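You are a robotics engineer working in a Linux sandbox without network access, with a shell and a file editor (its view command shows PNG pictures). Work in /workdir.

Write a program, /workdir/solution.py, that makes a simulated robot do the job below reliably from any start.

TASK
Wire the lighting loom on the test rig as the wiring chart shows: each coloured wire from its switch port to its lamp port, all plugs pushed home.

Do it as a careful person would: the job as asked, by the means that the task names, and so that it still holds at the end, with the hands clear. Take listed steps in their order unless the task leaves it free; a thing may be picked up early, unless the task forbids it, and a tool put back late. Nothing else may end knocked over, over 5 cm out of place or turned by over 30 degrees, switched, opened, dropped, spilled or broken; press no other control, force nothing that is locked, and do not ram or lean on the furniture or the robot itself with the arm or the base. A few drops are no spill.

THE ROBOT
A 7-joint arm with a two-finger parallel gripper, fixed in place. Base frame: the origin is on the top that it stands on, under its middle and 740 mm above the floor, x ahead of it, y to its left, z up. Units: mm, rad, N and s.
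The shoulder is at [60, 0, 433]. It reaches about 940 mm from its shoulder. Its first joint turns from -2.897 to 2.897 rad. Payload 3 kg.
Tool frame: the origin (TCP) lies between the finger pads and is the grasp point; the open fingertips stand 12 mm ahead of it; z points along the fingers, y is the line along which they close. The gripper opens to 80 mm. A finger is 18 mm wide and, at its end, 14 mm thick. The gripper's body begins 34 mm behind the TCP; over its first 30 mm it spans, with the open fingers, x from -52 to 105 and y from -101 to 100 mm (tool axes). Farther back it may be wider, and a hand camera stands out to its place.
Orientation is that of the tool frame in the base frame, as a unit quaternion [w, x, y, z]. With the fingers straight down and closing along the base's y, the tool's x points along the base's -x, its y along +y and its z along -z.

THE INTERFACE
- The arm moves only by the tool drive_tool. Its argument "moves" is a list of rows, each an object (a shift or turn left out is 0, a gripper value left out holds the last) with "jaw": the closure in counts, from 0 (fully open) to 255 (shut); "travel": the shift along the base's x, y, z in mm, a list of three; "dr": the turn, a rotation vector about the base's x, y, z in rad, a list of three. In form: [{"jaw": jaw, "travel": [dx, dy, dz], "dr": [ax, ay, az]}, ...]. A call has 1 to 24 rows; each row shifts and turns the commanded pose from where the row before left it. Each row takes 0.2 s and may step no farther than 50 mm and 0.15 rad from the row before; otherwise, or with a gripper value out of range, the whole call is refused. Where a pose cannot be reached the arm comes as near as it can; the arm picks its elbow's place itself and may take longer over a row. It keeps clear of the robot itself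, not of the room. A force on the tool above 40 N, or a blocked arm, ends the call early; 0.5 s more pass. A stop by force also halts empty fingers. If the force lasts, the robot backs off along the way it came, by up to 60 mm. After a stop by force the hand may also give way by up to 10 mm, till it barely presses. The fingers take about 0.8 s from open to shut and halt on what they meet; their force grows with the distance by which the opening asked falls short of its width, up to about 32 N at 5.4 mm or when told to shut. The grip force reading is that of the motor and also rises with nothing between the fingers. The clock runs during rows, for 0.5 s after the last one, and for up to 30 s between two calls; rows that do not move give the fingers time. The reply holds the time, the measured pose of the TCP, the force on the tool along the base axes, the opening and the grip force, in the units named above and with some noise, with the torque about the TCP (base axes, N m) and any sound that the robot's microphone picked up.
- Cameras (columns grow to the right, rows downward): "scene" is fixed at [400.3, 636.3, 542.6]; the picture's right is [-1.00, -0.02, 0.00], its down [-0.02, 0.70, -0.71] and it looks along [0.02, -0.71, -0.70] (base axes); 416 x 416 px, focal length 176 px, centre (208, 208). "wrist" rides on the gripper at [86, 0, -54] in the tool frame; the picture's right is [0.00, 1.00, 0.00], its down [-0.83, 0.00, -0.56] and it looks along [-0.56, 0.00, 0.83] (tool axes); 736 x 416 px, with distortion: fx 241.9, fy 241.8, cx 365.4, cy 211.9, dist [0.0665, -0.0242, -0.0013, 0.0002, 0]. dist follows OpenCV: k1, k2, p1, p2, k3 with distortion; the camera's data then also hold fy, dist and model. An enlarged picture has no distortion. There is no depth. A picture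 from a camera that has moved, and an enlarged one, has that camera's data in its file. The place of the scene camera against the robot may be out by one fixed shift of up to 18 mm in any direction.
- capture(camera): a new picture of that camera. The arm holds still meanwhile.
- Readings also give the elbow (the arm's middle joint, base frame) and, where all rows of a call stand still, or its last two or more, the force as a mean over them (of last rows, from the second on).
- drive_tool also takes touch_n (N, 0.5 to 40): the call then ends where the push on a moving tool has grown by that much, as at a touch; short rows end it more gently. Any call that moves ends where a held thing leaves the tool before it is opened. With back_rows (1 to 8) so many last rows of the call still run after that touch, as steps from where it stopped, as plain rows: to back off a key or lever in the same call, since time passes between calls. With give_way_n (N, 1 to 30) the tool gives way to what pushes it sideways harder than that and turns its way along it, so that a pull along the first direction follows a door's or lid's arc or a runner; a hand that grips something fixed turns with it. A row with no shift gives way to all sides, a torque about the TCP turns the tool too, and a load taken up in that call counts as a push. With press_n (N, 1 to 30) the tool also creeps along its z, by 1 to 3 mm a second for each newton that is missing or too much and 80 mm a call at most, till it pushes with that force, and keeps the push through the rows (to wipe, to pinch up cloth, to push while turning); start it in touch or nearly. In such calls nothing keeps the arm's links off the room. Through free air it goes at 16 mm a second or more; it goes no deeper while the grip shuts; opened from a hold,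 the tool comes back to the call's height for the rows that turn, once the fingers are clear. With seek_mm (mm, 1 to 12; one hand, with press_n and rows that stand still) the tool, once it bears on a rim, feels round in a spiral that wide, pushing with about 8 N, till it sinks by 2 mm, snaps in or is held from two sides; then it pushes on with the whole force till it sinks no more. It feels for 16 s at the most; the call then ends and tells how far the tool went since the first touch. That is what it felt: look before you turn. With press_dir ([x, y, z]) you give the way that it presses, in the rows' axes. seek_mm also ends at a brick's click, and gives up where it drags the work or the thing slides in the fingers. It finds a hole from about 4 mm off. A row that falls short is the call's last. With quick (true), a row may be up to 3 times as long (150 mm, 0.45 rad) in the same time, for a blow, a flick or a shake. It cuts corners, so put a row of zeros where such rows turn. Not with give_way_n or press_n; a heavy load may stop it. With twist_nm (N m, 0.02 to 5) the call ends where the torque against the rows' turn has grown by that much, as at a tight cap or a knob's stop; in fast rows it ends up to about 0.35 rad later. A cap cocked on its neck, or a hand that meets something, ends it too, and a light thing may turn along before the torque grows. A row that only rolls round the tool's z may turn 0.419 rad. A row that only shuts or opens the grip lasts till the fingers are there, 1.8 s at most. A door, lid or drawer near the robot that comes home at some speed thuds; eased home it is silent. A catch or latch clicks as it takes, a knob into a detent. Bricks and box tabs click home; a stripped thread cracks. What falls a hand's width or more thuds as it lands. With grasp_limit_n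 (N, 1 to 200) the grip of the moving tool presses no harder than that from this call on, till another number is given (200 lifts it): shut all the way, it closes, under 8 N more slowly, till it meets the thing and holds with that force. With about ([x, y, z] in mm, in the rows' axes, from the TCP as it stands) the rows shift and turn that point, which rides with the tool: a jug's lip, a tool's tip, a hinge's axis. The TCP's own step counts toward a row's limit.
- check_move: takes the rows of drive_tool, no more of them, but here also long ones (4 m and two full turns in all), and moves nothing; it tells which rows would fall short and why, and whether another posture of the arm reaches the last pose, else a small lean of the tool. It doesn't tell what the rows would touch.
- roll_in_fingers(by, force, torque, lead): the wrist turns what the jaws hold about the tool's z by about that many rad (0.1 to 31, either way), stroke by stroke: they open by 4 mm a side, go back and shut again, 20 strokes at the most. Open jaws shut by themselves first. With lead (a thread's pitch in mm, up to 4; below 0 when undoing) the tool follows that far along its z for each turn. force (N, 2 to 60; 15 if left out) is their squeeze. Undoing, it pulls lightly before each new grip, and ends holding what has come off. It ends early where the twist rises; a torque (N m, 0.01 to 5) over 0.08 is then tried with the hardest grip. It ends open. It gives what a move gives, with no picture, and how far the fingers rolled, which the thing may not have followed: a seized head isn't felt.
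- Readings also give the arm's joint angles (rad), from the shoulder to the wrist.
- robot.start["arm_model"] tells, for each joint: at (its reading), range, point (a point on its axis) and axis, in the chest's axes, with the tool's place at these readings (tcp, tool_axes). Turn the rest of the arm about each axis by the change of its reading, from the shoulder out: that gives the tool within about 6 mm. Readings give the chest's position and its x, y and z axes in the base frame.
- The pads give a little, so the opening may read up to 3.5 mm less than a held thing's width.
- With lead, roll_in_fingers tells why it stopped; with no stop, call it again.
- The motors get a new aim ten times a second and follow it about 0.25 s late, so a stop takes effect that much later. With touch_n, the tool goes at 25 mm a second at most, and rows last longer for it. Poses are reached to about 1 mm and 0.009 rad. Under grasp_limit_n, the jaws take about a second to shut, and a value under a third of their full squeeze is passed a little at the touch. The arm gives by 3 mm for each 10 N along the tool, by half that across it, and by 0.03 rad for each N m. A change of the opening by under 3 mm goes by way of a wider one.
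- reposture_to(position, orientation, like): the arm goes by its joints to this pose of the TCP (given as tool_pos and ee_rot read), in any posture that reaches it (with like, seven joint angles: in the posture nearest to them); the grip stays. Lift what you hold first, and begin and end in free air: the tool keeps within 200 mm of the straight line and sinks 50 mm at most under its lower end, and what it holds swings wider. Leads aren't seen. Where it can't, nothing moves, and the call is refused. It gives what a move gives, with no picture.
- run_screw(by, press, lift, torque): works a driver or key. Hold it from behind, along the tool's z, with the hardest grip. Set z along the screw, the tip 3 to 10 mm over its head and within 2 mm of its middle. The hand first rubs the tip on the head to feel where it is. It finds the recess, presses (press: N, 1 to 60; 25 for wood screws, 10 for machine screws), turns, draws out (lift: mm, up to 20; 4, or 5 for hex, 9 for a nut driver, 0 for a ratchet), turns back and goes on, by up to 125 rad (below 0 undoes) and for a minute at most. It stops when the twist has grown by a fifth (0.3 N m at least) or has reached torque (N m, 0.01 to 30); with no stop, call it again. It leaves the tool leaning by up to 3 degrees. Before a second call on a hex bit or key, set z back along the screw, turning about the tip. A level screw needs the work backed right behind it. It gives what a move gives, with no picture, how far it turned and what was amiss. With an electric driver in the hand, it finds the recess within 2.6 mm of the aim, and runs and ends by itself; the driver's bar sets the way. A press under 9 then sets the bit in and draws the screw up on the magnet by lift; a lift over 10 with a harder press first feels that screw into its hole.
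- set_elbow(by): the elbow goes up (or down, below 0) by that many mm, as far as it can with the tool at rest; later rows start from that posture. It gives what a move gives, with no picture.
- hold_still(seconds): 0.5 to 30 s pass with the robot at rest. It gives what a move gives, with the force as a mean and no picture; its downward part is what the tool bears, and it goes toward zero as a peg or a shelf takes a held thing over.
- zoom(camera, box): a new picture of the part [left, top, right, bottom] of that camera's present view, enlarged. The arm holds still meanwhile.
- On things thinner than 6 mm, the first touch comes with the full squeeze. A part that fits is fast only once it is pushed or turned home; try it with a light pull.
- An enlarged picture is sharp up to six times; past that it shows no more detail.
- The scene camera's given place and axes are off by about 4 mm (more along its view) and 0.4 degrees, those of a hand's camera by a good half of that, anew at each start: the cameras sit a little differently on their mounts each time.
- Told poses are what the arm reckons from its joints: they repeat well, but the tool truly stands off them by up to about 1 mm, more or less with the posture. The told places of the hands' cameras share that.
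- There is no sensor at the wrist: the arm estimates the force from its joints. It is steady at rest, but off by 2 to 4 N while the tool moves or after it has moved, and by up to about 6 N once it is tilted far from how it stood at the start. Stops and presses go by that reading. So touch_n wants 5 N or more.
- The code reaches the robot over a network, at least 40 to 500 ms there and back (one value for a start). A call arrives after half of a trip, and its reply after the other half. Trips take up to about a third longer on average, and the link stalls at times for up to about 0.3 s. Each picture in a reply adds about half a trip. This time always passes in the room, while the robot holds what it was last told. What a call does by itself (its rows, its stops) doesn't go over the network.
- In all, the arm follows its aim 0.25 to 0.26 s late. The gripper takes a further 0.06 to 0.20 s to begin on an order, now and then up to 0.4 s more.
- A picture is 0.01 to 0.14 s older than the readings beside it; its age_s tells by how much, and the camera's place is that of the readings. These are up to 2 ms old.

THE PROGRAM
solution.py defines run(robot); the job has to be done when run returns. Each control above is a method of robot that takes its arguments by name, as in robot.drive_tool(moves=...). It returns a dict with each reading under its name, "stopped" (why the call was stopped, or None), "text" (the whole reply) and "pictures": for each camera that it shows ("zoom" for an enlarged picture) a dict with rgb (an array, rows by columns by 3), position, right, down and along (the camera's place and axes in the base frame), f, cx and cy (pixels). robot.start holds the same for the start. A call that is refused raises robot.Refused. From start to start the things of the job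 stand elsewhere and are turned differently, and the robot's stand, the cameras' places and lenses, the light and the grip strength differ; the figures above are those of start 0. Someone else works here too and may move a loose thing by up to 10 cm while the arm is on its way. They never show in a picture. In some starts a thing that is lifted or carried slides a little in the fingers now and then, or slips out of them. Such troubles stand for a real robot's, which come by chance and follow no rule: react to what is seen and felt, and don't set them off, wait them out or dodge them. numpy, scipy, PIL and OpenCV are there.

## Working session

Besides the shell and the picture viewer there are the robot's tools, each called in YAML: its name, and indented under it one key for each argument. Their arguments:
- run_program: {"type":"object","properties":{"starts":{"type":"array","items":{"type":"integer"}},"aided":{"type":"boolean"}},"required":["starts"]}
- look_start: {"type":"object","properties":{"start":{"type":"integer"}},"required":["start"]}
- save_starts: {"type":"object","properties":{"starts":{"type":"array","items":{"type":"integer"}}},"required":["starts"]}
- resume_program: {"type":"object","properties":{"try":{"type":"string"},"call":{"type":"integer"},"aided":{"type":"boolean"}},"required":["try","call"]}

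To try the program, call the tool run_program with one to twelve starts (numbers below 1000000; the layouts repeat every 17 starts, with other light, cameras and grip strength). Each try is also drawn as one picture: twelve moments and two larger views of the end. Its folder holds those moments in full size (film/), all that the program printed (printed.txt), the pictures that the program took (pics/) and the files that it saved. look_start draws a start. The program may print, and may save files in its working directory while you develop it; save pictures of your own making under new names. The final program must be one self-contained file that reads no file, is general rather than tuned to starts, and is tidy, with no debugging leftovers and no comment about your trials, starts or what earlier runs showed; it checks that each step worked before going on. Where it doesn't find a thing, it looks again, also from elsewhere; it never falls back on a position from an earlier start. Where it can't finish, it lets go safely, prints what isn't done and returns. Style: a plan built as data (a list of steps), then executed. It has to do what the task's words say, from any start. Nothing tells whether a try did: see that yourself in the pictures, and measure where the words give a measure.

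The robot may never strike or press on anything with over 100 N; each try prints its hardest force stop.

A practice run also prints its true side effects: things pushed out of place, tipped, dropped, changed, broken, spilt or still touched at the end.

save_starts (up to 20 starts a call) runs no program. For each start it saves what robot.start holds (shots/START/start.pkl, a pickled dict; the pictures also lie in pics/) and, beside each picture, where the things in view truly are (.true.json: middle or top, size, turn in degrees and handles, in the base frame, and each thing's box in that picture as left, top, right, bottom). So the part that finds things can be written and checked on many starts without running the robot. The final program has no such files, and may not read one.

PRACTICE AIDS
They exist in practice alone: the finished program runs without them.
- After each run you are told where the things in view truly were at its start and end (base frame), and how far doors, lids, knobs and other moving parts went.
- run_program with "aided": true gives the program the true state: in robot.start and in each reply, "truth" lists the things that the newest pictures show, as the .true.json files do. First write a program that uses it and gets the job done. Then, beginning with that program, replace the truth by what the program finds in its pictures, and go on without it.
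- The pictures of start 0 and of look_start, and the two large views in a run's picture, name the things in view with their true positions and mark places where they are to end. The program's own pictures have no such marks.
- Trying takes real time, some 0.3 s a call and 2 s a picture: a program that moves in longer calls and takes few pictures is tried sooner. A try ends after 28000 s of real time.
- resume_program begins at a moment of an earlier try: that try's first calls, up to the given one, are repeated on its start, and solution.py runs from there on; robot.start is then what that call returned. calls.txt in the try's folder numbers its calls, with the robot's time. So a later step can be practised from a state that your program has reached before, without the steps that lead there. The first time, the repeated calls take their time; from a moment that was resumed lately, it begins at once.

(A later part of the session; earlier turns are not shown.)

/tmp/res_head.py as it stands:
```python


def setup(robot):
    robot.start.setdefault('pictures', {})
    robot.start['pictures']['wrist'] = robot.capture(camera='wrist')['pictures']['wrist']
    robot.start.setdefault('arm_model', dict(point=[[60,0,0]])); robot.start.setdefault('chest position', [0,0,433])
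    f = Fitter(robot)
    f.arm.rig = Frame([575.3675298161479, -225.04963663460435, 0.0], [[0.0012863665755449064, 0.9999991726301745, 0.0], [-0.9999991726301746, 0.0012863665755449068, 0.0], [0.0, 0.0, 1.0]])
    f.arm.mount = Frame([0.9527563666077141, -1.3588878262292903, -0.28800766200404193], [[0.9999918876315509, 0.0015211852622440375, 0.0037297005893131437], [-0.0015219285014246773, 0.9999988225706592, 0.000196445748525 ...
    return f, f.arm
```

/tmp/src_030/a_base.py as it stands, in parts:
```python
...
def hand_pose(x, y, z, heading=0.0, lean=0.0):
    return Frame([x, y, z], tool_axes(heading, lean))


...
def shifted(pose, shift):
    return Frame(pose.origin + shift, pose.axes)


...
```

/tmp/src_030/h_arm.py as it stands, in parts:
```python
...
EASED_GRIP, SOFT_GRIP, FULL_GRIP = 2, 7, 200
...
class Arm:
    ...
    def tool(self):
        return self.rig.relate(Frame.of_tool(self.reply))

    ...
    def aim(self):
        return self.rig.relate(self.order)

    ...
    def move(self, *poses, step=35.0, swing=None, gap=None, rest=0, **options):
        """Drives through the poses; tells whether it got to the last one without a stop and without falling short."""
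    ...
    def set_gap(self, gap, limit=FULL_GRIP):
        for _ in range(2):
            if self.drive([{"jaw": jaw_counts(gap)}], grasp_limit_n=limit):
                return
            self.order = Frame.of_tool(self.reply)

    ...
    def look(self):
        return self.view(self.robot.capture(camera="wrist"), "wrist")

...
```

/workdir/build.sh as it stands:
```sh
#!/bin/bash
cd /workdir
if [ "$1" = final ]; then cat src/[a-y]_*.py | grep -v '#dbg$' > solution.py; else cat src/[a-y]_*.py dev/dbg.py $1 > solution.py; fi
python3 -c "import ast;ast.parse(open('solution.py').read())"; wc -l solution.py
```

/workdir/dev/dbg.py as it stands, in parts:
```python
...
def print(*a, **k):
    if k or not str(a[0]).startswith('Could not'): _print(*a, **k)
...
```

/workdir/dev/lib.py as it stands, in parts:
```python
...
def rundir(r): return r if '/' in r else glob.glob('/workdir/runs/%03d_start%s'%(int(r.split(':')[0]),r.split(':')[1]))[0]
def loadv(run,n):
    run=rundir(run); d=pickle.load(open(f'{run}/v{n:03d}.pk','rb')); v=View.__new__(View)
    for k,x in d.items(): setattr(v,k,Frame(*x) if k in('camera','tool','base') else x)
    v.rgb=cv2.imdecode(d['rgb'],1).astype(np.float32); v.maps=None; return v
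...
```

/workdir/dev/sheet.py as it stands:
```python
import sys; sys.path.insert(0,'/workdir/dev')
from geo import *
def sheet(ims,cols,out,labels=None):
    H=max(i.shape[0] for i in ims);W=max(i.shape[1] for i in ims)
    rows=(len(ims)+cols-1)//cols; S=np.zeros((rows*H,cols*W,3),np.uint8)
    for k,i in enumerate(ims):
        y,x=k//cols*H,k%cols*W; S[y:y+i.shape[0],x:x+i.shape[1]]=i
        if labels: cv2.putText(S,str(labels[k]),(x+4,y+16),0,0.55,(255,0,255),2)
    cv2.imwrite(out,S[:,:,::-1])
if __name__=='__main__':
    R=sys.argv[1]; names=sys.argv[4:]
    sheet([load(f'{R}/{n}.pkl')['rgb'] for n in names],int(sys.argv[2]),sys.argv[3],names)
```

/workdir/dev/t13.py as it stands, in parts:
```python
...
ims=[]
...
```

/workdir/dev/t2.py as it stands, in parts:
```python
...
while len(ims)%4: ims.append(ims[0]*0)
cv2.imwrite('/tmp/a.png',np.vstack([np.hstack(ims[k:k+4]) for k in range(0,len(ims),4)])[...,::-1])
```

```bash
cd /workdir/dev; cat > vc.py <<'E'
from lib import *
d=rundir(sys.argv[1]); ims=[]
for n in range(1,len(glob.glob(d+'/v*.pk'))+1):
    im=cv2.resize((loadv(d,n).rgb[260:400,270:460]*1.4).clip(0,255).astype(np.uint8),None,fx=2,fy=2,interpolation=cv2.INTER_CUBIC); cv2.putText(im,str(n),(2,18),0,.6,(255,0,255),2); ims.append(im)
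while len(ims)%4: ims.append(ims[0]*0)
cv2.imwrite('/tmp/a.png',np.vstack([np.hstack(ims[k:k+4]) for k in range(0,len(ims),4)])[...,::-1])
E
python3 vc.py 33:131
```

```text
(no output)
```

View /tmp/a.png

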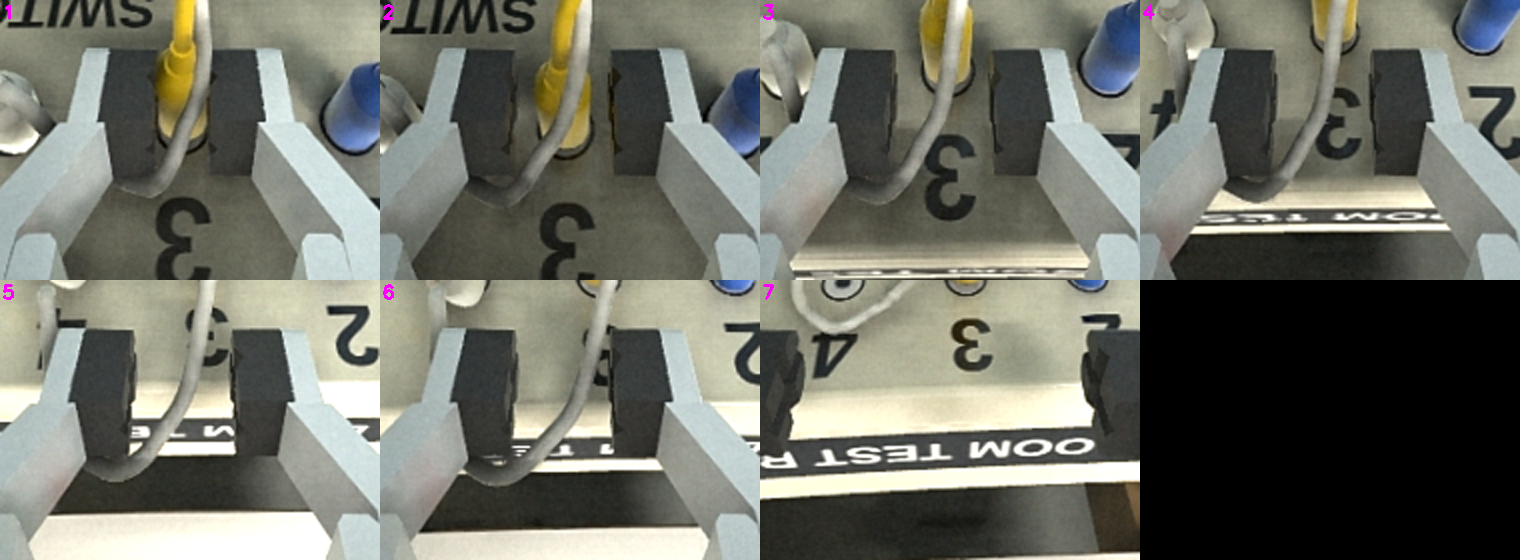

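```bash
cd /workdir; cat /tmp/res_head.py > /tmp/res.py; cat >> /tmp/res.py <<'E'
def run(robot):
    f, arm = setup(robot)
    def see(t):
        arm.look(); print(t, arm.tool.origin, arm.force, arm.opening, dict(arm.heard))
    arm.move(shifted(arm.tool, [0.5, 0, 0])); arm.set_gap(0, EASED_GRIP); arm.set_gap(0)
    arm.move(shifted(arm.tool, [14, 0, 0]), step=2, touch_n=18)
    arm.move(shifted(arm.tool, [0.5, 0, 0])); arm.set_gap(19); see('open')
    print(arm.move(shifted(arm.aim, -34 * arm.aim.axes[:, 2]), step=5, touch_n=8)); see('back')
    x, y, z = arm.aim.origin
    print(arm.move(hand_pose(x - 28, y, z - 4), step=5, touch_n=12)); see('out')
    print(arm.move(shifted(arm.aim, [-8, 0, 15]), step=5, touch_n=8)); see('up')
    print(arm.move(shifted(arm.aim, [-8, 0, 20]), step=5, touch_n=8)); see('up')
    arm.move(hand_pose(-45, 20, 130, lean=-0.15), gap=80); see('look')
E
./build.sh /tmp/res.py
```

```text
1874 solution.py
```

resume_program:
  try: "030_start131"
  call: 458

```text
start 131: the program ran to its end; ended at 753 s after 18 calls; force stops 0; side effects: none; picture: runs/034_start131/film.png
truly, at the start (base frame, mm): blue wire middle [761.0, -54.0, 3.0]; blue bullet plug middle [845.0, -158.0, 6.0], turned -151.0 degrees; blue bullet plug middle [809.0, -182.0, 6.0], turned -151.0 degrees; black wire middle [718.0, 36.0, 2.0]; black bullet plug middle [733.0, -96.0, 6.0], turned 174.0 degrees; black bullet plug middle [690.0, -97.0, 6.0], turned 178.0 degrees; white wire middle [582.0, -34.0, 3.0]; white bullet plug middle [653.0, -150.0, 6.0], turned -156.0 degrees; white bullet plug middle [617.0, -162.0, 6.0], turned -161.0 degrees; yellow wire middle [537.0, -1.0, 3.0]; yellow bullet plug middle [544.0, -132.0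, 6.0], turned -179.0 degrees; yellow bullet plug middle [519.0, -135.0, 6.0], turned 178.0 degrees; green wire middle [476.0, 10.0, 2.0]; green bullet plug middle [473.0, -125.0, 6.0], turned 170.0 degrees; green bullet plug middle [432.0, -117.0, 6.0], turned 170.0 degrees; red wire middle [395.0, -48.0, 2.0]
truly, at the end (base frame, mm): blue wire middle [761.0, -96.0, 17.0]; blue bullet plug middle [855.0, -215.0, 40.0], turned -180.0 degrees; blue bullet plug middle [655.0, -216.0, 40.0], turned 180.0 degrees; black wire middle [764.0, -96.0, 16.0]; black bullet plug middle [775.0, -216.0, 40.0], turned 180.0 degrees; black bullet plug middle [695.0, -216.0, 40.0], turned 180.0 degrees; white wire middle [683.0, -127.0, 27.0]; white bullet plug middle [815.0, -216.0, 40.0], turned -180.0 degrees; white bullet plug middle [575.0, -216.0, 40.0], turned -180.0 degrees; yellow wire middle [512.0, -104.0, 17.0]; yellow bullet plug middle [615.0, -214.0, 40.0], turned -180.0 degrees; yellow bullet plug middle [380.0, -216.0, 40.0], turned 180.0 degrees; green wire middle [476.0, 10.0, 2.0]; green bullet plug middle [473.0, -125.0, 6.0], turned 170.0 degrees; green bullet plug middle [432.0, -117.0, 6.0], turned 170.0 degrees; red wire middle [416.0, -90.0, 18.0]
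open [-22.5  39.6  44.8] [-4.5 -0.1 -2.3] 19.4 {'snap': 1, 'pop': 0}
False
back [-28.5  37.1  62.1] [-2.7 -0.9 -4.7] 19.4 {'snap': 1, 'pop': 0}
True
out [-54.7  38.   60.3] [ 0.9  1.6 -0.7] 19.3 {'snap': 1, 'pop': 0}
True
up [-62.9  37.   73.2] [ 2.3 -0.8 -5.6] 19.6 {'snap': 1, 'pop': 0}
True
up [-71.5  38.2  95.4] [ 0.9  2.4 -1.4] 19.3 {'snap': 1, 'pop': 0}
look [-44.1  21.1 132.1] [-2.   1.9  0.1] 80.0 {'snap': 1, 'pop': 0}
```

```bash
cd /workdir/dev; python3 vc.py 34:131
```

```text
(no output)
```

View /tmp/a.png

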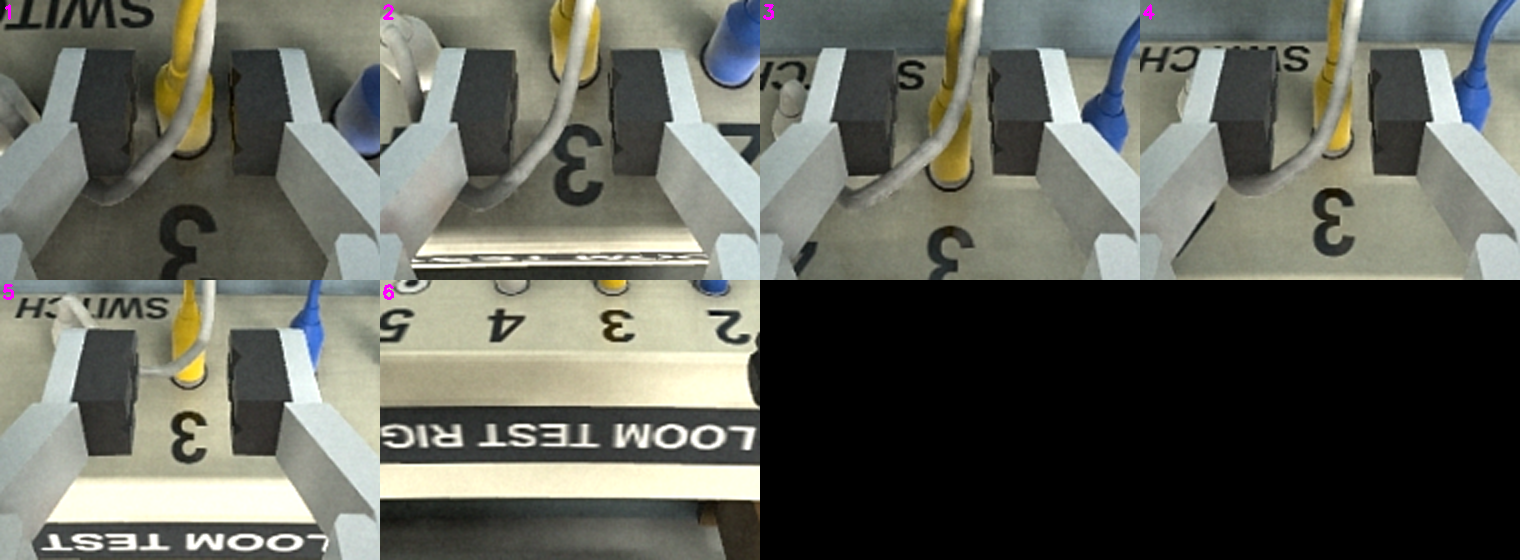

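```bash
cd /workdir; ls; wc -l src/*.py; cat build.sh; cat src/j_work.py
```

```text
build.sh
dev
pics
runs
shots
solution.py
src
start0
  201 src/a_base.py
   65 src/b_rig.py
   76 src/c_ports.py
   56 src/d_colours.py
  289 src/e_plugs.py
   76 src/f_chart.py
  259 src/g_grips.py
  198 src/h_arm.py
  528 src/j_work.py
   77 src/k_plan.py
 1825 total
#!/bin/bash
cd /workdir
if [ "$1" = final ]; then cat src/[a-y]_*.py | grep -v '#dbg$' > solution.py; else cat src/[a-y]_*.py dev/dbg.py $1 > solution.py; fi
python3 -c "import ast;ast.parse(open('solution.py').read())"; wc -l solution.py
# ---------------------------------------------------------------- the steps

TRAVEL_Z = 80.0             # with the TCP this high the fingertips pass over the plugged wires
BENCH = (-BENCH_DEPTH, -520), (0, 520)
EASY_GRIP = 7.0
CARRYING = {"step": 12, "swing": 0.1, "touch_n": 25}
FEELING = {"step": 1.5, "swing": 0.08, "touch_n": 6}
# The shine on a plug hides so much of its front end, in mm.
SEEMS_SHORTER = {"black": 2.0, "white": 1.2, "red": 0.5, "orange": 0.5, "yellow": 0.5, "green": 0.1, "blue": 0.1}
HOME_GAP = 0.7              # a plug that seems to stand farther out than this is pressed in again
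STUCK_GAP = 2.0             # one that still stands so far out after that is not home
PORT_VIEW = lattice([-70, 0], [-42, 42], [-12, 14])


def out_of_line(gaps):
    """By how much each plug stands farther out of its port than the row of them, which takes out the camera's error."""
    places = [-360, 300, *(PORTS[port] for port in gaps)]
    slope, offset = siegelslopes([0, 0, *gaps.values()], places)
    return {port: gap - offset - slope * PORTS[port] for port, gap in gaps.items()}


class Fitter:
    """Does the steps, and keeps what is known of the chart, the loose plugs and the filled ports."""

    def __init__(self, robot):
        self.arm = Arm(robot)
        self.chart = {}
        self.loose = {colour: [] for colour in COLOURS}
        self.last_seen = {}
        self.filled = {}
        self.gaps = {}          # of the filled ports whose plugs may not be home
        self.tried = {port: [] for port in PORTS}
        self.colour = None      # of the plug in hand
        self.held = None        # its pose in the tool's frame

    def open_ports(self, colour):
        return [port for port in self.chart[colour] if port not in self.filled]

    def plugged(self, colour):
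        return [port for port in self.chart[colour] if port in self.filled]

    def saw(self, colour, plugs):
        self.loose[colour] = plugs
        if plugs:
            self.last_seen[colour] = plugs[-1]

    def rise(self):
        if self.arm.aim.origin[2] < TRAVEL_Z - 3:
            self.arm.move(at_height(self.arm.aim, TRAVEL_Z), step=15)

    def stand_at(self, pose):
        self.rise()
        self.arm.keep_posture()
        self.arm.move(shifted(pose, [0, -1.2 * max(self.arm.overreach(pose), 0), 0]), gap=80, rest=2)

    def look_from(self, pose):
        self.stand_at(pose)
        return self.arm.look()

    # Getting ready

    def overviews(self):
        """Pictures that may show the rig: those at hand, then new ones from high up round the robot."""
        arm = self.arm
        yield View(arm.robot.start["pictures"]["scene"])
        yield arm.view(arm.robot.start, "wrist")
        x, y, _ = arm.tool.origin
        for bearing in (*np.arange(np.arctan2(y, x), -1.9, -0.5), *np.arange(-1.5, 1.9, 0.5)):
            yield self.look_from(hand_pose(*450 * ahead(bearing)[:2], 430, bearing - 0.8))
            yield View(arm.robot.capture(camera="scene")["pictures"]["scene"])

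    def find_rig(self):
        arm = self.arm
        arm.rig = Frame.level(0, 0, 0)
        arm.move(at_height(arm.aim, 430))
        for view in self.overviews():
            likeness, guess = spot_rig(view)
            if likeness > 0.65:
                arm.rig = guess
                arm.move(hand_pose(-200, -70, 430))
                likeness, correction = spot_rig(self.look_from(hand_pose(-200, -70, 300, lean=0.15)))
                log("rig", likeness)  #dbg
                if likeness > 0.7:
                    arm.rig = arm.rig.carry(correction)
                    return
                arm.rig = Frame.level(0, 0, 0)
                arm.move(at_height(arm.aim, 430))
        raise Trouble("the rig was not found")

    def measure_rig(self):
        """Finds the rig's exact place and the camera's on the hand, from the ports seen at many angles."""
        arm = self.arm
        first = [hand_pose(-130, 0, 130, lean=0.35)]
        second = [hand_pose(-70, 0, 110, lean=0.55), hand_pose(-110, -230, 130, lean=0.25),
                  hand_pose(-100, -60, 120, 0.6, 0.35), hand_pose(-45, 0, 120, lean=-0.05),
                  hand_pose(-100, 60, 120, -0.6, 0.35), hand_pose(-110, 220, 120, lean=0.35)]
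        for poses, reach, tolerance in ((first, 18, 7.0), (second, 10, 0.5)):
            views = [self.look_from(pose) for pose in poses]
            sightings = [(view, pixels) for view in views if len(pixels := find_ports(view, reach)) > 3]
            if len(sightings) <= len(poses) / 2:
                raise Trouble("too few ports were seen")
            correction, mount, error = fit_ports(sightings, free_mount=len(poses) > 1)
            log("calib", correction.origin, mount.origin, error, [len(s[1]) for s in sightings])  #dbg
            if error > tolerance:
                raise Trouble("the ports do not lie as expected")
            arm.rig, arm.mount = arm.rig.carry(correction), arm.mount.carry(mount)

    def locate_rig(self):
        self.find_rig()
        self.arm.swing_to(READY)
        self.measure_rig()

    def read_chart(self):
        arm = self.arm
        arm.move(READY)
        for y, z, lean in ((-80, 350, 0.45), (-100, 330, 0.6), (-60, 330, 0.6), (-95, 360, 0.4)):
            arm.swing_to(hand_pose(-210, y, z, lean=lean))
            arm.move(arm.aim, gap=80, rest=2)
            self.chart = parse_chart(arm.look_closely(on_chart([110, -260], [90, 335]))) or {}
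            if self.chart:
                return arm.swing_to(READY)
        raise Trouble("the chart could not be read")

    def survey(self, *colours):
        """Looks over the bench for the loose plugs, and again from elsewhere if some are missing."""
        routes = [((-120, -240), (-170, -110), (-120, 20), (-170, 150), (-120, 280)),
                  ((-40, 360), (-230, 240), (-40, 110), (-230, -20), (-40, -150), (-60, -290))]
        missing = list(colours or COLOURS)
        for route in routes:
            views = [self.look_from(hand_pose(x, y, 190, lean=-0.25)) for x, y in route]
            for colour in list(missing):
                found = find_plugs(views, colour, *BENCH, self.plugged(colour))
                log("survey", *map(show, found))  #dbg
                if found or route is routes[0]:
                    self.saw(colour, found)
                if len(found) == len(self.open_ports(colour)):
                    missing.remove(colour)
            if not missing:
                return

    # Fetching a plug

    def plug_for(self, colour, port):
        """Of a wire's loose plugs, the one on the port's side."""
        side = 2 * PORTS[port] - sum(PORTS[end] for end in self.chart[colour])
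        return max(self.loose[colour], key=lambda plug: side * plug.nose[1])

    def next_end(self, colour):
        """The port and the plug to do first: those with a short way, close to the rig and within easy reach."""
        def awkwardness(port):
            plug = self.plug_for(colour, port)
            x, y, _ = plug.at(-21)
            too_far = self.arm.overreach(hand_pose(x, y, 15, plug.heading + 0.45, LEAN)) > 0
            if too_far or self.arm.cramped(hand_pose(x, y, 14, plug.heading - 0.45, min(LEANS[port]))):
                return 300 + abs(y)
            return abs(PORTS[port] - y) - 15 * max(plug.nose[0] + 55, 0) + 15 * len(self.tried[port])

        port = min(self.open_ports(colour), key=awkwardness)
        return port, self.plug_for(colour, port)

    def look_round(self, middle):
        """Pictures of a place from three sides."""
        centre = hand_pose(min(middle[0] + 45, -32), max(middle[1], -235), 105, lean=-0.15)
        centre.origin[1] -= max(self.arm.overreach(centre) + 65, 0)
        return [self.look_from(shifted(centre, shift)) for shift in ([0, -60, 0], [-65, 0, 0], [0, 60, 0])]

    def inspect(self, colour):
        """The next port, its plug and close pictures of that; for a hidden plug, of where it was last seen."""
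        surveyed = False
        for _ in range(5):
            if not self.loose[colour] and not surveyed:
                surveyed = True
                self.survey(colour)
            if not self.loose[colour]:
                break
            middle = self.next_end(colour)[1].at(-15)
            views = self.look_round(middle)
            corners = np.maximum(middle[:2] - 130, BENCH[0]), middle + 130
            self.saw(colour, find_plugs(views, colour, *corners, self.plugged(colour)))
            log("inspect", *map(show, self.loose[colour]))  #dbg
            if self.loose[colour] and np.linalg.norm(self.next_end(colour)[1].at(-15) - middle) < 48:
                return *self.next_end(colour), views
        if colour not in self.last_seen:
            raise Trouble(f"no loose {colour} plug was found")
        self.loose[colour] = []
        return self.open_ports(colour)[0], self.last_seen[colour], self.look_round(self.last_seen[colour].at(-15))

    def surroundings(self, plug, port, beads, views):
        twins = [other.settled() for other in self.loose[plug.colour] if other is not plug]
        return Surroundings(plug.settled(), port, twins, beads, views, self.filled, self.arm)

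    def find_grip(self, port, plug, views):
        """The best grip on the plug or a twin close by; where none is easy, also on the wire far behind them."""
        middle = np.minimum(plug.at(-35), [-80, np.inf, 0])
        beads = find_beads(views, middle)
        plugs = [other for other in self.loose[plug.colour] if np.linalg.norm(other.at(-15) - plug.at(-15)) < 28]
        grips = [grip for other in plugs for grip in self.surroundings(other, port, beads, views).plug_grips()]
        easy = self.choose_grip(grips, port, EASY_GRIP)
        if easy is not None:
            return easy
        y = np.clip(plug.at(-120)[1], -150, 180)
        wide = [self.look_from(hand_pose(x, y + dy, 115, lean=-0.5)) for x, dy in ((-145, 80), (-210, 0), (-145, -80))]
        beads = Beads.joined([beads, *(find_beads(views + wide, middle + [0, dy, 0]) for dy in (-TILE, TILE)),
                              *(find_beads(wide, middle + [-TILE, dy, 0]) for dy in (-TILE, 0, TILE))])
        beads = beads.only(beads.points[:, 0] > -BENCH_DEPTH)
        arounds = [self.surroundings(other, port, beads, views + wide) for other in plugs]
        grips = [grip for around in arounds for grip in (*around.plug_grips(), *around.sliding_grips())]
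        best = self.choose_grip([*grips, *self.surroundings(plug, port, beads, views + wide).wire_grips()], port)
        if best is None:
            raise Trouble(f"the {plug.colour} plug is out of reach")
        return best

    def choose_grip(self, grips, port, dearest=np.inf):
        """The cheapest grip in reach, if any; grips like those tried for this port already count as dearer."""
        def cost(grip):
            return grip.cost + sum((kind != "leaning") + 4 * (np.linalg.norm(grip.pose.origin - place) < 22)
                                   for kind, place in self.tried[port] if kind == grip.kind)

        refused = set()
        for grip in sorted((grip for grip in grips if grip and cost(grip) < dearest), key=cost):
            alike = (round(grip.lean, 1), round(grip.heading, 1), *np.round(grip.pose.origin[:2] / 12))
            entry = grip.over if grip.entry is None else shifted(grip.over, grip.entry)
            way = at_height(entry, TRAVEL_Z), entry, grip.pose, shifted(grip.pose, [0, -10, 0])
            if alike not in refused and self.arm.reaches(*way):
                self.tried[port].append((grip.kind, grip.pose.origin))
                log("grip", grip.kind, "cost %.1f" % grip.cost, grip.around.plug.frame.to_local(grip.pose.origin), "skew %.2f lean %.2f" % (abs(wrap(grip.heading - grip.around.plug.heading)), grip.lean), grip.gap, grip.entry, "refused", len(refused), "SLIDE" * int(grip.slide.any()))  #dbg
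                return grip
            refused.add(alike)
        return None

    def hover(self, grip):
        """Brings the fingers just over the plug, brushing raised wires aside."""
        arm = self.arm
        entry = grip.over if grip.entry is None else shifted(grip.over, grip.entry)
        arm.go(at_height(entry, TRAVEL_Z), gap=grip.gap if grip.entry is None else 1, rest=2)
        arm.go(entry, step=10, rest=2)
        if grip.entry is not None:
            past, gap = grip.around.spreading(grip)
            arm.go(past, step=6)
            arm.set_gap(gap, SOFT_GRIP)
            arm.go(grip.over, step=6, gap=grip.gap, rest=2)

    def look_again(self, grip):
        """By how much the grip has to shift to have the plug or its wire midway between the fingers."""
        plug, side = grip.around.plug, grip.pose.axes[:, 1]
        if grip.kind == "wire":
            return wire_slip(self.arm.look(), plug.colour, grip.spot.point, grip.spot.course)
        along = plug.frame.to_local(grip.pose.origin + grip.slide)[0]
        (seen,), likeness = fit_plugs([self.arm.look()], [plug])
        slip, turned = (seen.at(along) - plug.at(along)) @ side, abs(wrap(seen.heading - plug.heading))
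        if likeness < 0.7 or abs(slip) > 1.5 or turned > 0.15: log("  recheck", likeness, slip, turned)  #dbg
        if UNSEEN < likeness < 0.3 or likeness > 0.6 and (abs(slip) > 12 or turned > 0.35):
            raise Trouble(f"the {plug.colour} plug has moved")
        return side * slip * (likeness > 0.6)

    def take(self, grip):
        """Grips, and lifts a little."""
        arm = self.arm
        self.hover(grip)
        correction = self.look_again(grip)
        if np.linalg.norm(correction) > 1:
            if grip.kind == "wire": log("  wire slip", correction)  #dbg
            arm.go(shifted(grip.over, correction), step=3, touch_n=8)
        pose = shifted(grip.pose, correction)
        arm.move(pose, step=1.2, touch_n=6)
        short = arm.tool.origin[2] - pose.origin[2]
        log("  down", arm.tool.origin - pose.origin, arm.force)  #dbg
        if short > GRIP_HEIGHTS[grip.kind].short:
            raise Trouble("a finger came down on something")
        if short > 1.6:
            arm.move(shifted(pose, (short + 0.5) * UP))
        if grip.slide.any():
            arm.move(shifted(arm.aim, grip.slide), step=3, touch_n=7)
            arm.look()  #dbg
        arm.shut(0.4 if grip.kind == "wire" else 0)
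        log("  shut", arm.opening, arm.tool.origin - pose.origin, arm.force)  #dbg
        if arm.opening < 0.9:
            raise Trouble(f"the fingers missed the {grip.around.plug.colour} plug")
        self.held = grip.around.held_by(grip, arm.tool)
        arm.go(*grip.around.way_out(grip, correction + grip.slide), step=7, swing=0.1)

    def holds_plug(self):
        """Whether the fingers have a plug's body and nothing else."""
        return 9.3 < self.arm.opening < 11.2 and self.arm.width_met < 11.9

    def set_down(self, pose):
        arm = self.arm
        above = at_height(pose, max(arm.aim.origin[2], pose.origin[2] + 16))
        arm.move(above, shifted(pose, 12 * UP), step=5, swing=0.05, touch_n=9)
        arm.move(at_height(arm.aim, pose.origin[2]), step=1.5, touch_n=7)

    def release(self):
        arm = self.arm
        arm.set_gap(max(arm.opening + 8, 14))
        self.saw(self.colour, [*self.loose[self.colour], Plug.lying(self.colour, arm.tool.carry(self.held))])
        log("  LAID", show(self.loose[self.colour][-1]), arm.tool.origin)  #dbg
        self.held = None
        self.rise()

    def regrip(self, port, grip):
        """Takes the plug that was set down as its port needs it, with the fingers never letting it roll away."""
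        arm = self.arm
        plug = Plug.lying(self.colour, arm.tool.carry(self.held))
        pose = astride(plug, port)
        if not self.holds_plug() or pose.axes[:, 1] @ arm.tool.axes[:, 1] < 0 or not arm.reaches(pose):
            return False
        arm.set_gap(14)
        arm.move(at_height(arm.aim, tip_drop(grip.lean) + 1.5), pose, rest=2, **FEELING)
        view = arm.look()
        tru(arm, plug)  #dbg
        plug = as_it_lies(view, plug, tips_up=grip.around.plug.pitch < -0.15)
        if plug is None:
            return False
        pose = astride(plug, port)
        arm.move(pose, **FEELING)
        log("  redown", arm.tool.origin - pose.origin)  #dbg
        down = arm.tool.origin[2] - pose.origin[2] < GRIP_HEIGHTS["leaning"].short
        in_place = down and arm.stands_at(arm.rig.carry(pose))
        if in_place:
            arm.shut()
        self.held = arm.tool.relate(plug.frame)
        self.held.origin[1] = 0
        return in_place and self.holds_plug()

    def fetch(self, colour):
        """Gets a plug into the fingers, first moving it to a free place if it lies in a crowd; gives its port."""
        self.colour = colour
        for _ in range(4):
            port, plug, views = self.inspect(colour)
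            grip = self.find_grip(port, plug, views)
            self.take(grip)
            self.saw(colour, grip.around.twins)
            level = abs(grip.around.plug.pitch) < 0.1 + 0.05 * len(self.tried[port])
            if grip.kind == "leaning" and level and self.holds_plug():
                return port
            if grip.kind == "wire":
                self.set_down(grip.around.pull(grip))
                self.held = grip.around.held_by(grip, self.arm.tool)
            else:
                self.set_down(grip.around.free_place(grip, self.held))
                if self.regrip(port, grip):
                    return port
            self.release()
        raise Trouble(f"no good grip was had on the {colour} plug")

    # Plugging it in

    def go_over(self, port, held, standoff):
        """Goes over the place before a port; gives the hand's pose with the plug home.

        The hand rolls about the pin where the port is very far from the robot or very near.
        """
        arm = self.arm
        near = PORTS[port] < -220
        self.rise()
        for roll in np.arange(0, 0.46, 0.05) if PORTS[port] > 0 else np.arange(0, -0.41, -0.1):
            home = Frame(port_place(port), turn([roll, 0, 0])).carry(held.inverse())
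            front, beyond = shifted(home, [-standoff, -8, -3]), shifted(home, [6, -4, 0])
            above = at_height(shifted(home, [-standoff, 0, 0]), TRAVEL_Z)
            if arm.overreach(beyond) > -12 + 15 * roll or roll > -0.25 and (arm.cramped(front) or arm.cramped(above)):
                continue
            if near and arm.aim.origin[1] > -190:
                arm.move(shifted(above, [0, -190 - above.origin[1], 0]), **CARRYING)
                arm.raise_elbow()
            if arm.reaches(at_height(front, TRAVEL_Z), front, beyond) and arm.arrives(above, **CARRYING):
                if not near or arm.reaches(front, beyond):
                    if roll: log("  roll", roll, np.array(arm.reply["joint angles"]))  #dbg
                    return home
        raise Trouble(f"{port} is out of reach")

    def push(self, home):
        """Pushes the plug in, and tells whether it snapped home.

        A pin that meets the rim feels for its hole; one that jams in it is let straighten in an eased grip.
        """
        arm = self.arm
        snaps = arm.heard["snap"]
        arm.move(shifted(home, [5.5, 0, 0]), step=2, touch_n=22)
        if arm.heard["snap"] == snaps: log("  no snap", arm.tool.origin - home.origin, arm.force)  #dbg
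        if arm.heard["snap"] == snaps and arm.opening > 8 and arm.tool.origin[0] < home.origin[0] - 8:
            rim = arm.tool
            arm.move(shifted(rim, [-2, 0, 0]), step=3)
            arm.feel_for_hole()
            if arm.heard["snap"] == snaps and arm.tool.origin[0] < rim.origin[0] + 4:
                raise Trouble("the pin missed its hole")
        for _ in range(2):
            if arm.heard["snap"] == snaps and arm.opening > 8:
                arm.move(shifted(arm.tool, [0.5, 0, 0]))
                arm.set_gap(0, EASED_GRIP)
                arm.set_gap(0)
                arm.move(shifted(home, [10, 0, 0]), step=2, touch_n=18)
                log("  eased", arm.tool.origin - home.origin, arm.force, arm.opening)  #dbg
        log("  pushed", arm.heard["snap"] > snaps, arm.tool.origin - home.origin, arm.force, arm.opening)  #dbg
        return arm.heard["snap"] > snaps

    def leave_plugged(self, port):
        arm = self.arm
        arm.move(shifted(arm.tool, [0.5, 0, 0]))
        arm.set_gap(19)
        self.held = None
        self.filled.setdefault(port, self.colour)
        arm.move(shifted(arm.aim, -34 * arm.aim.axes[:, 2]), step=12)

    def shake_off(self):
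        """Draws the held plug back and dips its pin, so that a wire that lies across it slides off."""
        arm = self.arm
        log("  SHAKE")  #dbg
        x, y, _ = arm.aim.origin
        back = shifted(arm.aim, [-70 - x, 0, 0])
        level = hand_pose(-135, np.clip(y, -210, 130), TRAVEL_Z, lean=LEAN)
        dipped = hand_pose(-150, level.origin[1], TRAVEL_Z - 5, lean=-0.7)
        arm.go(back, step=8)
        arm.move(at_height(back, TRAVEL_Z), level, dipped, shifted(dipped, [-50, 0, 0]), step=18)
        arm.move(shifted(level, [-65, 0, 10]), step=18)

    def plug_in(self, port):
        arm = self.arm
        log("  to", port)  #dbg
        for last_try in (False, True):
            home = self.go_over(port, self.held, 42)
            arm.go(shifted(home, [-42, 0, -2]), step=10, rest=2)
            if not 9 < arm.opening < 11.5:
                raise Trouble(f"the {self.colour} plug has slipped")
            if port_is_open(arm.look_closely(port_place(port) + PORT_VIEW), port) or last_try:
                arm.go(shifted(home, [-PIN - 7, 0, 0]), step=8, rest=1)
                if self.push(home):
                    return self.leave_plugged(port)
            if not last_try:
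                self.shake_off()
        raise Trouble("the plug did not snap home")

    def connect(self, colour):
        while self.open_ports(colour):
            log("=====", colour, self.arm.reply["t"], np.array(self.arm.reply["joint angles"]))  #dbg
            self.plug_in(self.fetch(colour))

    # Finishing

    def fell_out(self, port):
        colour = self.filled.pop(port)
        self.saw(colour, [*self.loose[colour], Plug.lying(colour, Frame.level(-50, PORTS[port], 0))])

    def reseat(self, port, stuck):
        """Grips a plug that stands out of its port and presses it in; one that was stuck before is plugged anew."""
        arm = self.arm
        log("  RESEAT", port, self.gaps[port], stuck)  #dbg
        held = hand_pose(-22, 0, 8, lean=LEANS[port][0] + 0.05).inverse()
        arm.keep_posture()
        home = self.go_over(port, held, 12 + self.gaps[port])
        arm.set_gap(19)
        arm.go(shifted(home, [-self.gaps[port], 0, 0]), step=5, touch_n=12)
        arm.shut()
        if arm.opening < 8:
            self.fell_out(port)
            raise Trouble(f"there is no plug in {port}")
        if stuck and self.holds_plug():
            self.colour, self.held = self.filled.pop(port), held
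            arm.go(shifted(home, [-25, 0, 0]), step=3)
            self.shake_off()
            return self.plug_in(port)
        arm.move(shifted(home, [8, 0, 0]), step=2, touch_n=22)
        log("  reseated", arm.tool.origin - home.origin, arm.force, arm.opening)  #dbg
        self.leave_plugged(port)

    def check_ports(self):
        """Looks at all the ports, forgets those that are empty and notes the plugs that stand out or are hidden."""
        stations = np.arange(-330, 330, 100)
        pictures, gaps, self.gaps = [], {}, {}
        for y in stations:
            self.stand_at(hand_pose(-45, max(y, -260), 170, lean=-0.2))
            pictures.append(self.arm.look_closely(lattice([-85, 12], [y - 100, y + 100], [PORT_Z])))
        self.arm.heard["pop"] = 0
        for port, colour in sorted(self.filled.items(), key=lambda entry: -PORTS[entry[0]]):
            views = [pictures[k] for k in np.argsort(np.abs(stations - PORTS[port]))[:2]]
            (plug,), likeness = fit_plugs(views, [Plug.at_home(colour, port)], freedom=(1, 1, 0, 0, 0))
            log("check", port, likeness, plug.nose - port_place(port) - [SEEMS_SHORTER[colour], 0, 0], [round(float(port_scores(v, port_place(port), 3).max()), 2) for v in views])  #dbg
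            if likeness > 0.5:
                gaps[port] = SEEMS_SHORTER[colour] - plug.nose[0]
            elif any(find_port(view, port_place(port), 3) is not None for view in views):
                self.fell_out(port)
            else:
                self.gaps[port] = 0.0
        self.gaps.update({port: min(gap, PIN) for port, gap in out_of_line(gaps).items() if gap > HOME_GAP})

    def press_home(self):
        """Presses in the plugs that a tug on their wire has drawn out a little, and looks at them again."""
        pressed = Counter()
        self.check_ports()
        for _ in range(3):
            ports = [port for port, gap in self.gaps.items() if not pressed[port] or gap > STUCK_GAP]
            if not ports:
                return
            for port in ports:
                attempt(self, f"press the plug into {port}", Fitter.reseat, port, pressed[port] == 1)
                pressed[port] += 1
            self.check_ports()

    def let_go(self):
        """Lays down whatever is held, and lifts the hand clear."""
        arm = self.arm
        if self.held is not None and arm.opening > 0.9:
            x, y, _ = arm.tool.origin
            arm.move(shifted(arm.aim, [min(-75 - x, 0), 0, 0]), step=8)
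            self.set_down(hand_pose(min(x, -100), np.clip(y, -250, 170), 18, lean=0.1))
            self.release()
        self.held = None
        if arm.opening < 12:
            arm.set_gap(arm.opening + 8)
        self.rise()

    def park(self):
        self.let_go()
        self.arm.keep_posture()
        self.arm.go(READY, gap=80)


def attempt(fitter, title, action, *arguments):
    """Does the action; if it goes wrong, says why and frees the hand. Tells whether it worked."""
    try:
        action(fitter, *arguments)
        return True
    except (Trouble, fitter.arm.robot.Refused, *UNMEASURABLE) as trouble:
        log("TROUBLE", title, trouble)  #dbg
        print(f"Could not {title}: {trouble}.")
        fitter.let_go()
        return False
```

```bash
cd /workdir; cat src/h_arm.py src/k_plan.py; cat dev/ed.py
```

```text
# ---------------------------------------------------------------- the arm

WRIST_OFFSET, WRIST_HEIGHT = 88.0, 207.0     # from the tool's axis and from the TCP
UPPER_ARM, FOREARM = 326.6, 392.8
FULL_FOLD, FULL_STRETCH = 228.0, 712.0       # from the shoulder to the wrist
BACK_BEND = 0.3                              # how far the forearm may lean out over the tool's axis
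WRIST_TURN = 2.25                            # how far the hand may head to the right of the arm
READY = hand_pose(-160, 0, 180)
EASED_GRIP, SOFT_GRIP, FULL_GRIP = 2, 7, 200
STILL = {"travel": [0, 0, 0], "dr": [0, 0, 0]}


def jaw_counts(gap):
    return int(np.clip(round(255 * (1 - gap / 80)), 0, 255))


class Arm:
    """The robot's controls, in the rig's frame."""

    def __init__(self, robot):
        self.robot = robot
        self.reply = robot.start
        self.rig = Frame.level(0, 0, 0)
        self.mount = Frame.level(0, 0, 0)
        self.order = Frame.of_tool(robot.start)
        self.tool_from_camera = View(robot.start["pictures"]["wrist"]).camera.relate(self.order)
        self.shoulder = np.add(robot.start["chest position"], robot.start["arm_model"]["point"][0])
        self.heard = Counter()
        self.width_met = 0.0

    @property
    def tool(self):
        return self.rig.relate(Frame.of_tool(self.reply))

    @property
    def aim(self):
        return self.rig.relate(self.order)

    @property
    def force(self):
        return np.array(self.reply["ft_force"]) @ self.rig.axes

    @property
    def opening(self):
        return self.reply["opening"]

    def wrist_to_shoulder(self, pose):
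        """How far the shoulder would be from the wrist, across the tool's axis and back along it."""
        x, y, z = np.moveaxis(pose.to_local(self.rig.to_local(self.shoulder)), -1, 0)
        return np.hypot(x, y) - WRIST_OFFSET, -z - WRIST_HEIGHT

    def overreach(self, pose):
        """By how much the wrist would be too far from the shoulder, in mm."""
        return np.hypot(*self.wrist_to_shoulder(pose)) - FULL_STRETCH

    def cramped(self, pose):
        """Whether the wrist or the elbow would have to go past a stop, as they would close to the robot."""
        across, back = self.wrist_to_shoulder(pose)
        span = np.hypot(across, back)
        at_wrist = np.arccos(np.minimum((span ** 2 + FOREARM ** 2 - UPPER_ARM ** 2) / (2 * span * FOREARM), 1))
        outward = unit((pose.origin - self.rig.to_local(self.shoulder)) * [1, 1, 0])
        bend = at_wrist - np.arctan2(across, back) + (outward @ np.cross(UP, pose.axes[:, 2])) ** 2
        turned = heading_of(outward) - heading_of(np.cross(pose.axes[:, 1], UP))
        return (bend > BACK_BEND) | (span < FULL_FOLD) | (turned > WRIST_TURN)

    def rows_to(self, poses, step, swing):
        """Rows through the poses, rounded so that the rounding does not add up."""
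        rows, last = [], self.order
        for pose in map(self.rig.carry, poses):
            shift = pose.origin - last.origin
            twist = Rotation.from_matrix(pose.axes @ last.axes.T).as_rotvec()
            shares = np.linspace(0, 1, int(max(np.linalg.norm(shift) / step, np.linalg.norm(twist) / swing)) + 2)
            shifts, twists = (np.diff(np.outer(shares, whole).round(digits), axis=0).round(digits).tolist()
                              for whole, digits in ((shift, 1), (twist, 3)))
            rows += [{"travel": travel, "dr": dr} for travel, dr in zip(shifts, twists)]
            last = pose
        return rows

    def reaches(self, *poses):
        try:
            return "short" not in self.robot.check_move(moves=self.rows_to(poses, 1000.0, 4.0))["text"]
        except self.robot.Refused:
            return False

    def note(self, reply):
        """Keeps the reply and counts its sounds: a plug snaps as it comes home, and pops as it comes out."""
        self.reply = reply
        self.heard.update({sound: str(reply.get("heard")).count(sound) for sound in ("snap", "pop")})

    def drive(self, rows, **options):
        self.note(self.robot.drive_tool(moves=rows, **options))
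        if self.reply["stopped"] or self.reply.get("heard"): log("   !", brief(self.reply["stopped"]), self.reply.get("heard"), self.tool.origin, self.force)  #dbg
        return not self.reply["stopped"]

    def after(self, rows):
        """The pose at which the rows end."""
        pose = self.order
        for row in rows:
            pose = Frame(pose.origin + row["travel"], turn(row["dr"]) @ pose.axes)
        return pose

    def stands_at(self, pose):
        error = pose.relate(Frame.of_tool(self.reply))
        give = 0.4 * np.linalg.norm(self.force)
        return np.linalg.norm(error.origin) < 3.5 + give and Rotation.from_matrix(error.axes).magnitude() < 0.05

    def move(self, *poses, step=35.0, swing=None, gap=None, rest=0, **options):
        """Drives through the poses; tells whether it got to the last one without a stop and without falling short."""
        rows = self.rows_to(poses, step, swing or min(0.12, step / 150)) + [STILL] * rest
        if gap is not None:
            rows[0]["jaw"] = jaw_counts(gap)
        for first in range(0, len(rows), 24):
            self.order = self.after(rows[first:first + 24])
            if not self.drive(rows[first:first + 24], **options) or not self.stands_at(self.order):
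                if not self.reply["stopped"]: log("  SHORT", self.aim.origin, self.tool.origin, np.array(self.reply["joint angles"]), self.force, [l for l in self.reply["text"].split("\n") if "short" in l or "command" in l])  #dbg
                self.order = Frame.of_tool(self.reply)
                return False
            if "short" in self.reply["text"] or "command" in self.reply["text"]: log("  UNNOTICED", self.reply["text"][:300])  #dbg
        if rest > 1:
            self.order = Frame.of_tool(self.reply)
        return True

    def arrives(self, *poses, **options):
        """A move through free air; tells whether the arm could follow it to its end."""
        for way in (poses, poses[-1:]):
            if self.move(*way, **options):
                return True
            if self.reply["stopped"] or np.linalg.norm(self.force) > 12:
                raise Trouble("the hand was stopped on its way")
            if np.linalg.norm(self.tool.origin - poses[-1].origin) > 15:
                break
        return False

    def go(self, *poses, **options):
        if not self.arrives(*poses, **options):
            raise Trouble("the hand did not get where it was sent")

    def swing_to(self, pose):
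        """Goes by the joints to a pose high over the bench, with the elbow up and the wrist not turned over."""
        goal = self.rig.carry(pose)
        bearing = heading_of(goal.origin - self.shoulder)
        self.note(self.robot.reposture_to(
            position=goal.origin.tolist(), like=[float(bearing), 0.4, 0, 2.3, 0, 0.5, 1.0],
            orientation=np.roll(Rotation.from_matrix(goal.axes).as_quat(), 1).tolist()))
        self.order = Frame.of_tool(self.reply)

    def keep_posture(self):
        """Undoes a turned-over shoulder, which swings the elbow toward the wall, or wrist, which costs reach."""
        _, bend, twist, _, wrist, *_ = self.reply["joint angles"]
        if abs(twist) > 1.3 or abs(wrist) > 1.6:
            log("  STRAIGHTEN", np.array(self.reply["joint angles"]))  #dbg
            self.move(at_height(self.aim, max(self.aim.origin[2], 120)), shifted(READY, [0, -60, 20]))
            self.swing_to(READY)
        elif bend < 0.3:
            self.raise_elbow()

    def raise_elbow(self):
        if abs(self.reply["joint angles"][2]) > 0.4:
            self.note(self.robot.set_elbow(by=100))
            self.order = Frame.of_tool(self.reply)

    def feel_for_hole(self):
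        self.drive([STILL] * 3, press_n=18, seek_mm=6, press_dir=self.rig.axes[:, 0].tolist())
        self.order = Frame.of_tool(self.reply)

    def set_gap(self, gap, limit=FULL_GRIP):
        for _ in range(2):
            if self.drive([{"jaw": jaw_counts(gap)}], grasp_limit_n=limit):
                return
            self.order = Frame.of_tool(self.reply)

    def shut(self, gap=0.0):
        """Closes the fingers slowly till they meet something, then squeezes."""
        self.set_gap(gap, SOFT_GRIP)
        log("  soft", self.opening, self.force)  #dbg
        self.width_met = self.opening
        self.set_gap(gap)

    def view(self, reply, name):
        view = View(reply["pictures"][name])
        view.base, view.camera = self.rig.inverse(), self.rig.relate(view.camera)
        view.tool, view.opening = view.camera.carry(self.tool_from_camera), self.opening
        view.camera = view.camera.carry(self.mount)
        keep(view, name)  #dbg
        return view

    def look(self):
        return self.view(self.robot.capture(camera="wrist"), "wrist")

    def look_closely(self, points):
        """An enlarged picture of the points."""
        wide = View(self.robot.start["pictures"]["wrist"])
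        wide.camera = self.tool.carry(self.tool_from_camera.relate(self.mount))
        pixels = np.clip(wide.project(points), 0, wide.rgb.shape[1::-1]).reshape(-1, 2)
        box = [int(edge) for edge in (*pixels.min(0), *pixels.max(0))]
        return self.view(self.robot.zoom(camera="wrist", box=box), "zoom")


# ---------------------------------------------------------------- the plan

Step = namedtuple("Step", "title action arguments tries")

PREPARATION = [
    Step("locate the rig", Fitter.locate_rig, (), 3),
    Step("read the chart", Fitter.read_chart, (), 2),
    Step("find the plugs", Fitter.survey, (), 1),
]
CHECK = Step("check the ports", Fitter.check_ports, (), 1)
PRESS = Step("press the plugs home", Fitter.press_home, (), 2)
PARK = Step("take the hand clear", Fitter.park, (), 2)
ROUNDS = 3


def dragging(first, second):
    """How likely a wire with the first plugs is to drag one with the second plugs up against the rig."""
    lines = [np.vstack([plug.at(np.arange(-230, 1, 10)) for plug in plugs])[:, :2] for plugs in (first, second)]
    distance = np.linalg.norm(lines[0][:, None] - lines[1], axis=-1).min()
    lead = max(plug.nose[0] for plug in second) - max(plug.nose[0] for plug in first)
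    return ramp(-distance, -40, -20) * ramp(lead, -5, 50)


def hindrance(fitter, first, second):
    """How much harder the second wire's plugs are to get at once the first wire is moved and plugged in."""
    if not fitter.loose[first] or not fitter.loose[second]:
        return 0.0
    total = 8 * dragging(fitter.loose[first], fitter.loose[second])
    for port, plug in itertools.product(fitter.open_ports(first), fitter.loose[second]):
        start, goal = fitter.plug_for(first, port).nose[1], PORTS[port]
        x, y, _ = plug.at(-15)
        way = np.sign(goal - start)
        beneath = 1 - ramp(abs(goal - y), 25, 45)
        swept = ramp(way * (y - start), -30, 0) * ramp(way * (goal - y), -40, 60)
        total += beneath * (0.7 + 2.5 * ramp(x, -80, -50))
        total += swept * 1.5 * (1 + ramp(-x, 100, 150) + ramp(x, -70, -45))
    return total


def wiring_plan(fitter):
    """A step for each wire that is left, in an order that buries none of them under several others."""
    colours = [colour for colour in fitter.chart if fitter.open_ports(colour)]
    costs = {pair: hindrance(fitter, *pair) for pair in itertools.permutations(colours, 2)}

    def burial(order):
        return sum(sum(costs[earlier, colour] for earlier in order[:k]) ** 2 for k, colour in enumerate(order))

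    return [Step(f"lead the {colour} wire from {' to '.join(fitter.chart[colour])}", Fitter.connect, (colour,), 7)
            for colour in min(itertools.permutations(colours), key=burial)] + [PRESS]


def execute(fitter, step):
    """Tries a step as often as it allows, checking the ports whenever a plug was heard to come out."""
    for _ in range(step.tries):
        worked = attempt(fitter, step.title, step.action, *step.arguments)
        if fitter.arm.heard["pop"]:
            attempt(fitter, CHECK.title, CHECK.action)
        if worked:
            return True
    return False


def run(robot):
    fitter = Fitter(robot)
    if not all(execute(fitter, step) for step in PREPARATION):
        print("Not done: no wire is plugged in.")
        return
    for _ in range(ROUNDS):
        for step in wiring_plan(fitter):
            if fitter.arm.reply["t"] > 1800 and step is not PRESS: continue  #dbg
            execute(fitter, step)
        if len(fitter.filled) == len(PORTS):
            break
    execute(fitter, PARK)
    undone = [f"{colour} to {port}" for colour, ports in fitter.chart.items() for port in ports
              if port not in fitter.filled or fitter.gaps.get(port, 0) > STUCK_GAP]
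    print(f"Not done: {', '.join(undone)}." if undone else "All seven wires are plugged in as the chart shows.")
def sub(p,*pairs):
    p='/workdir/src/'+p
    s=open(p).read()
    for a,b in pairs:
        assert s.count(a)==1,(p,a,s.count(a))
        s=s.replace(a,b)
    open(p,'w').write(s)

def between(p,a,b,new):
    p='/workdir/src/'+p; s=open(p).read(); i=s.index(a); j=s.index(b,i) if b else len(s)
    open(p,'w').write(s[:i]+new+s[j:])
```

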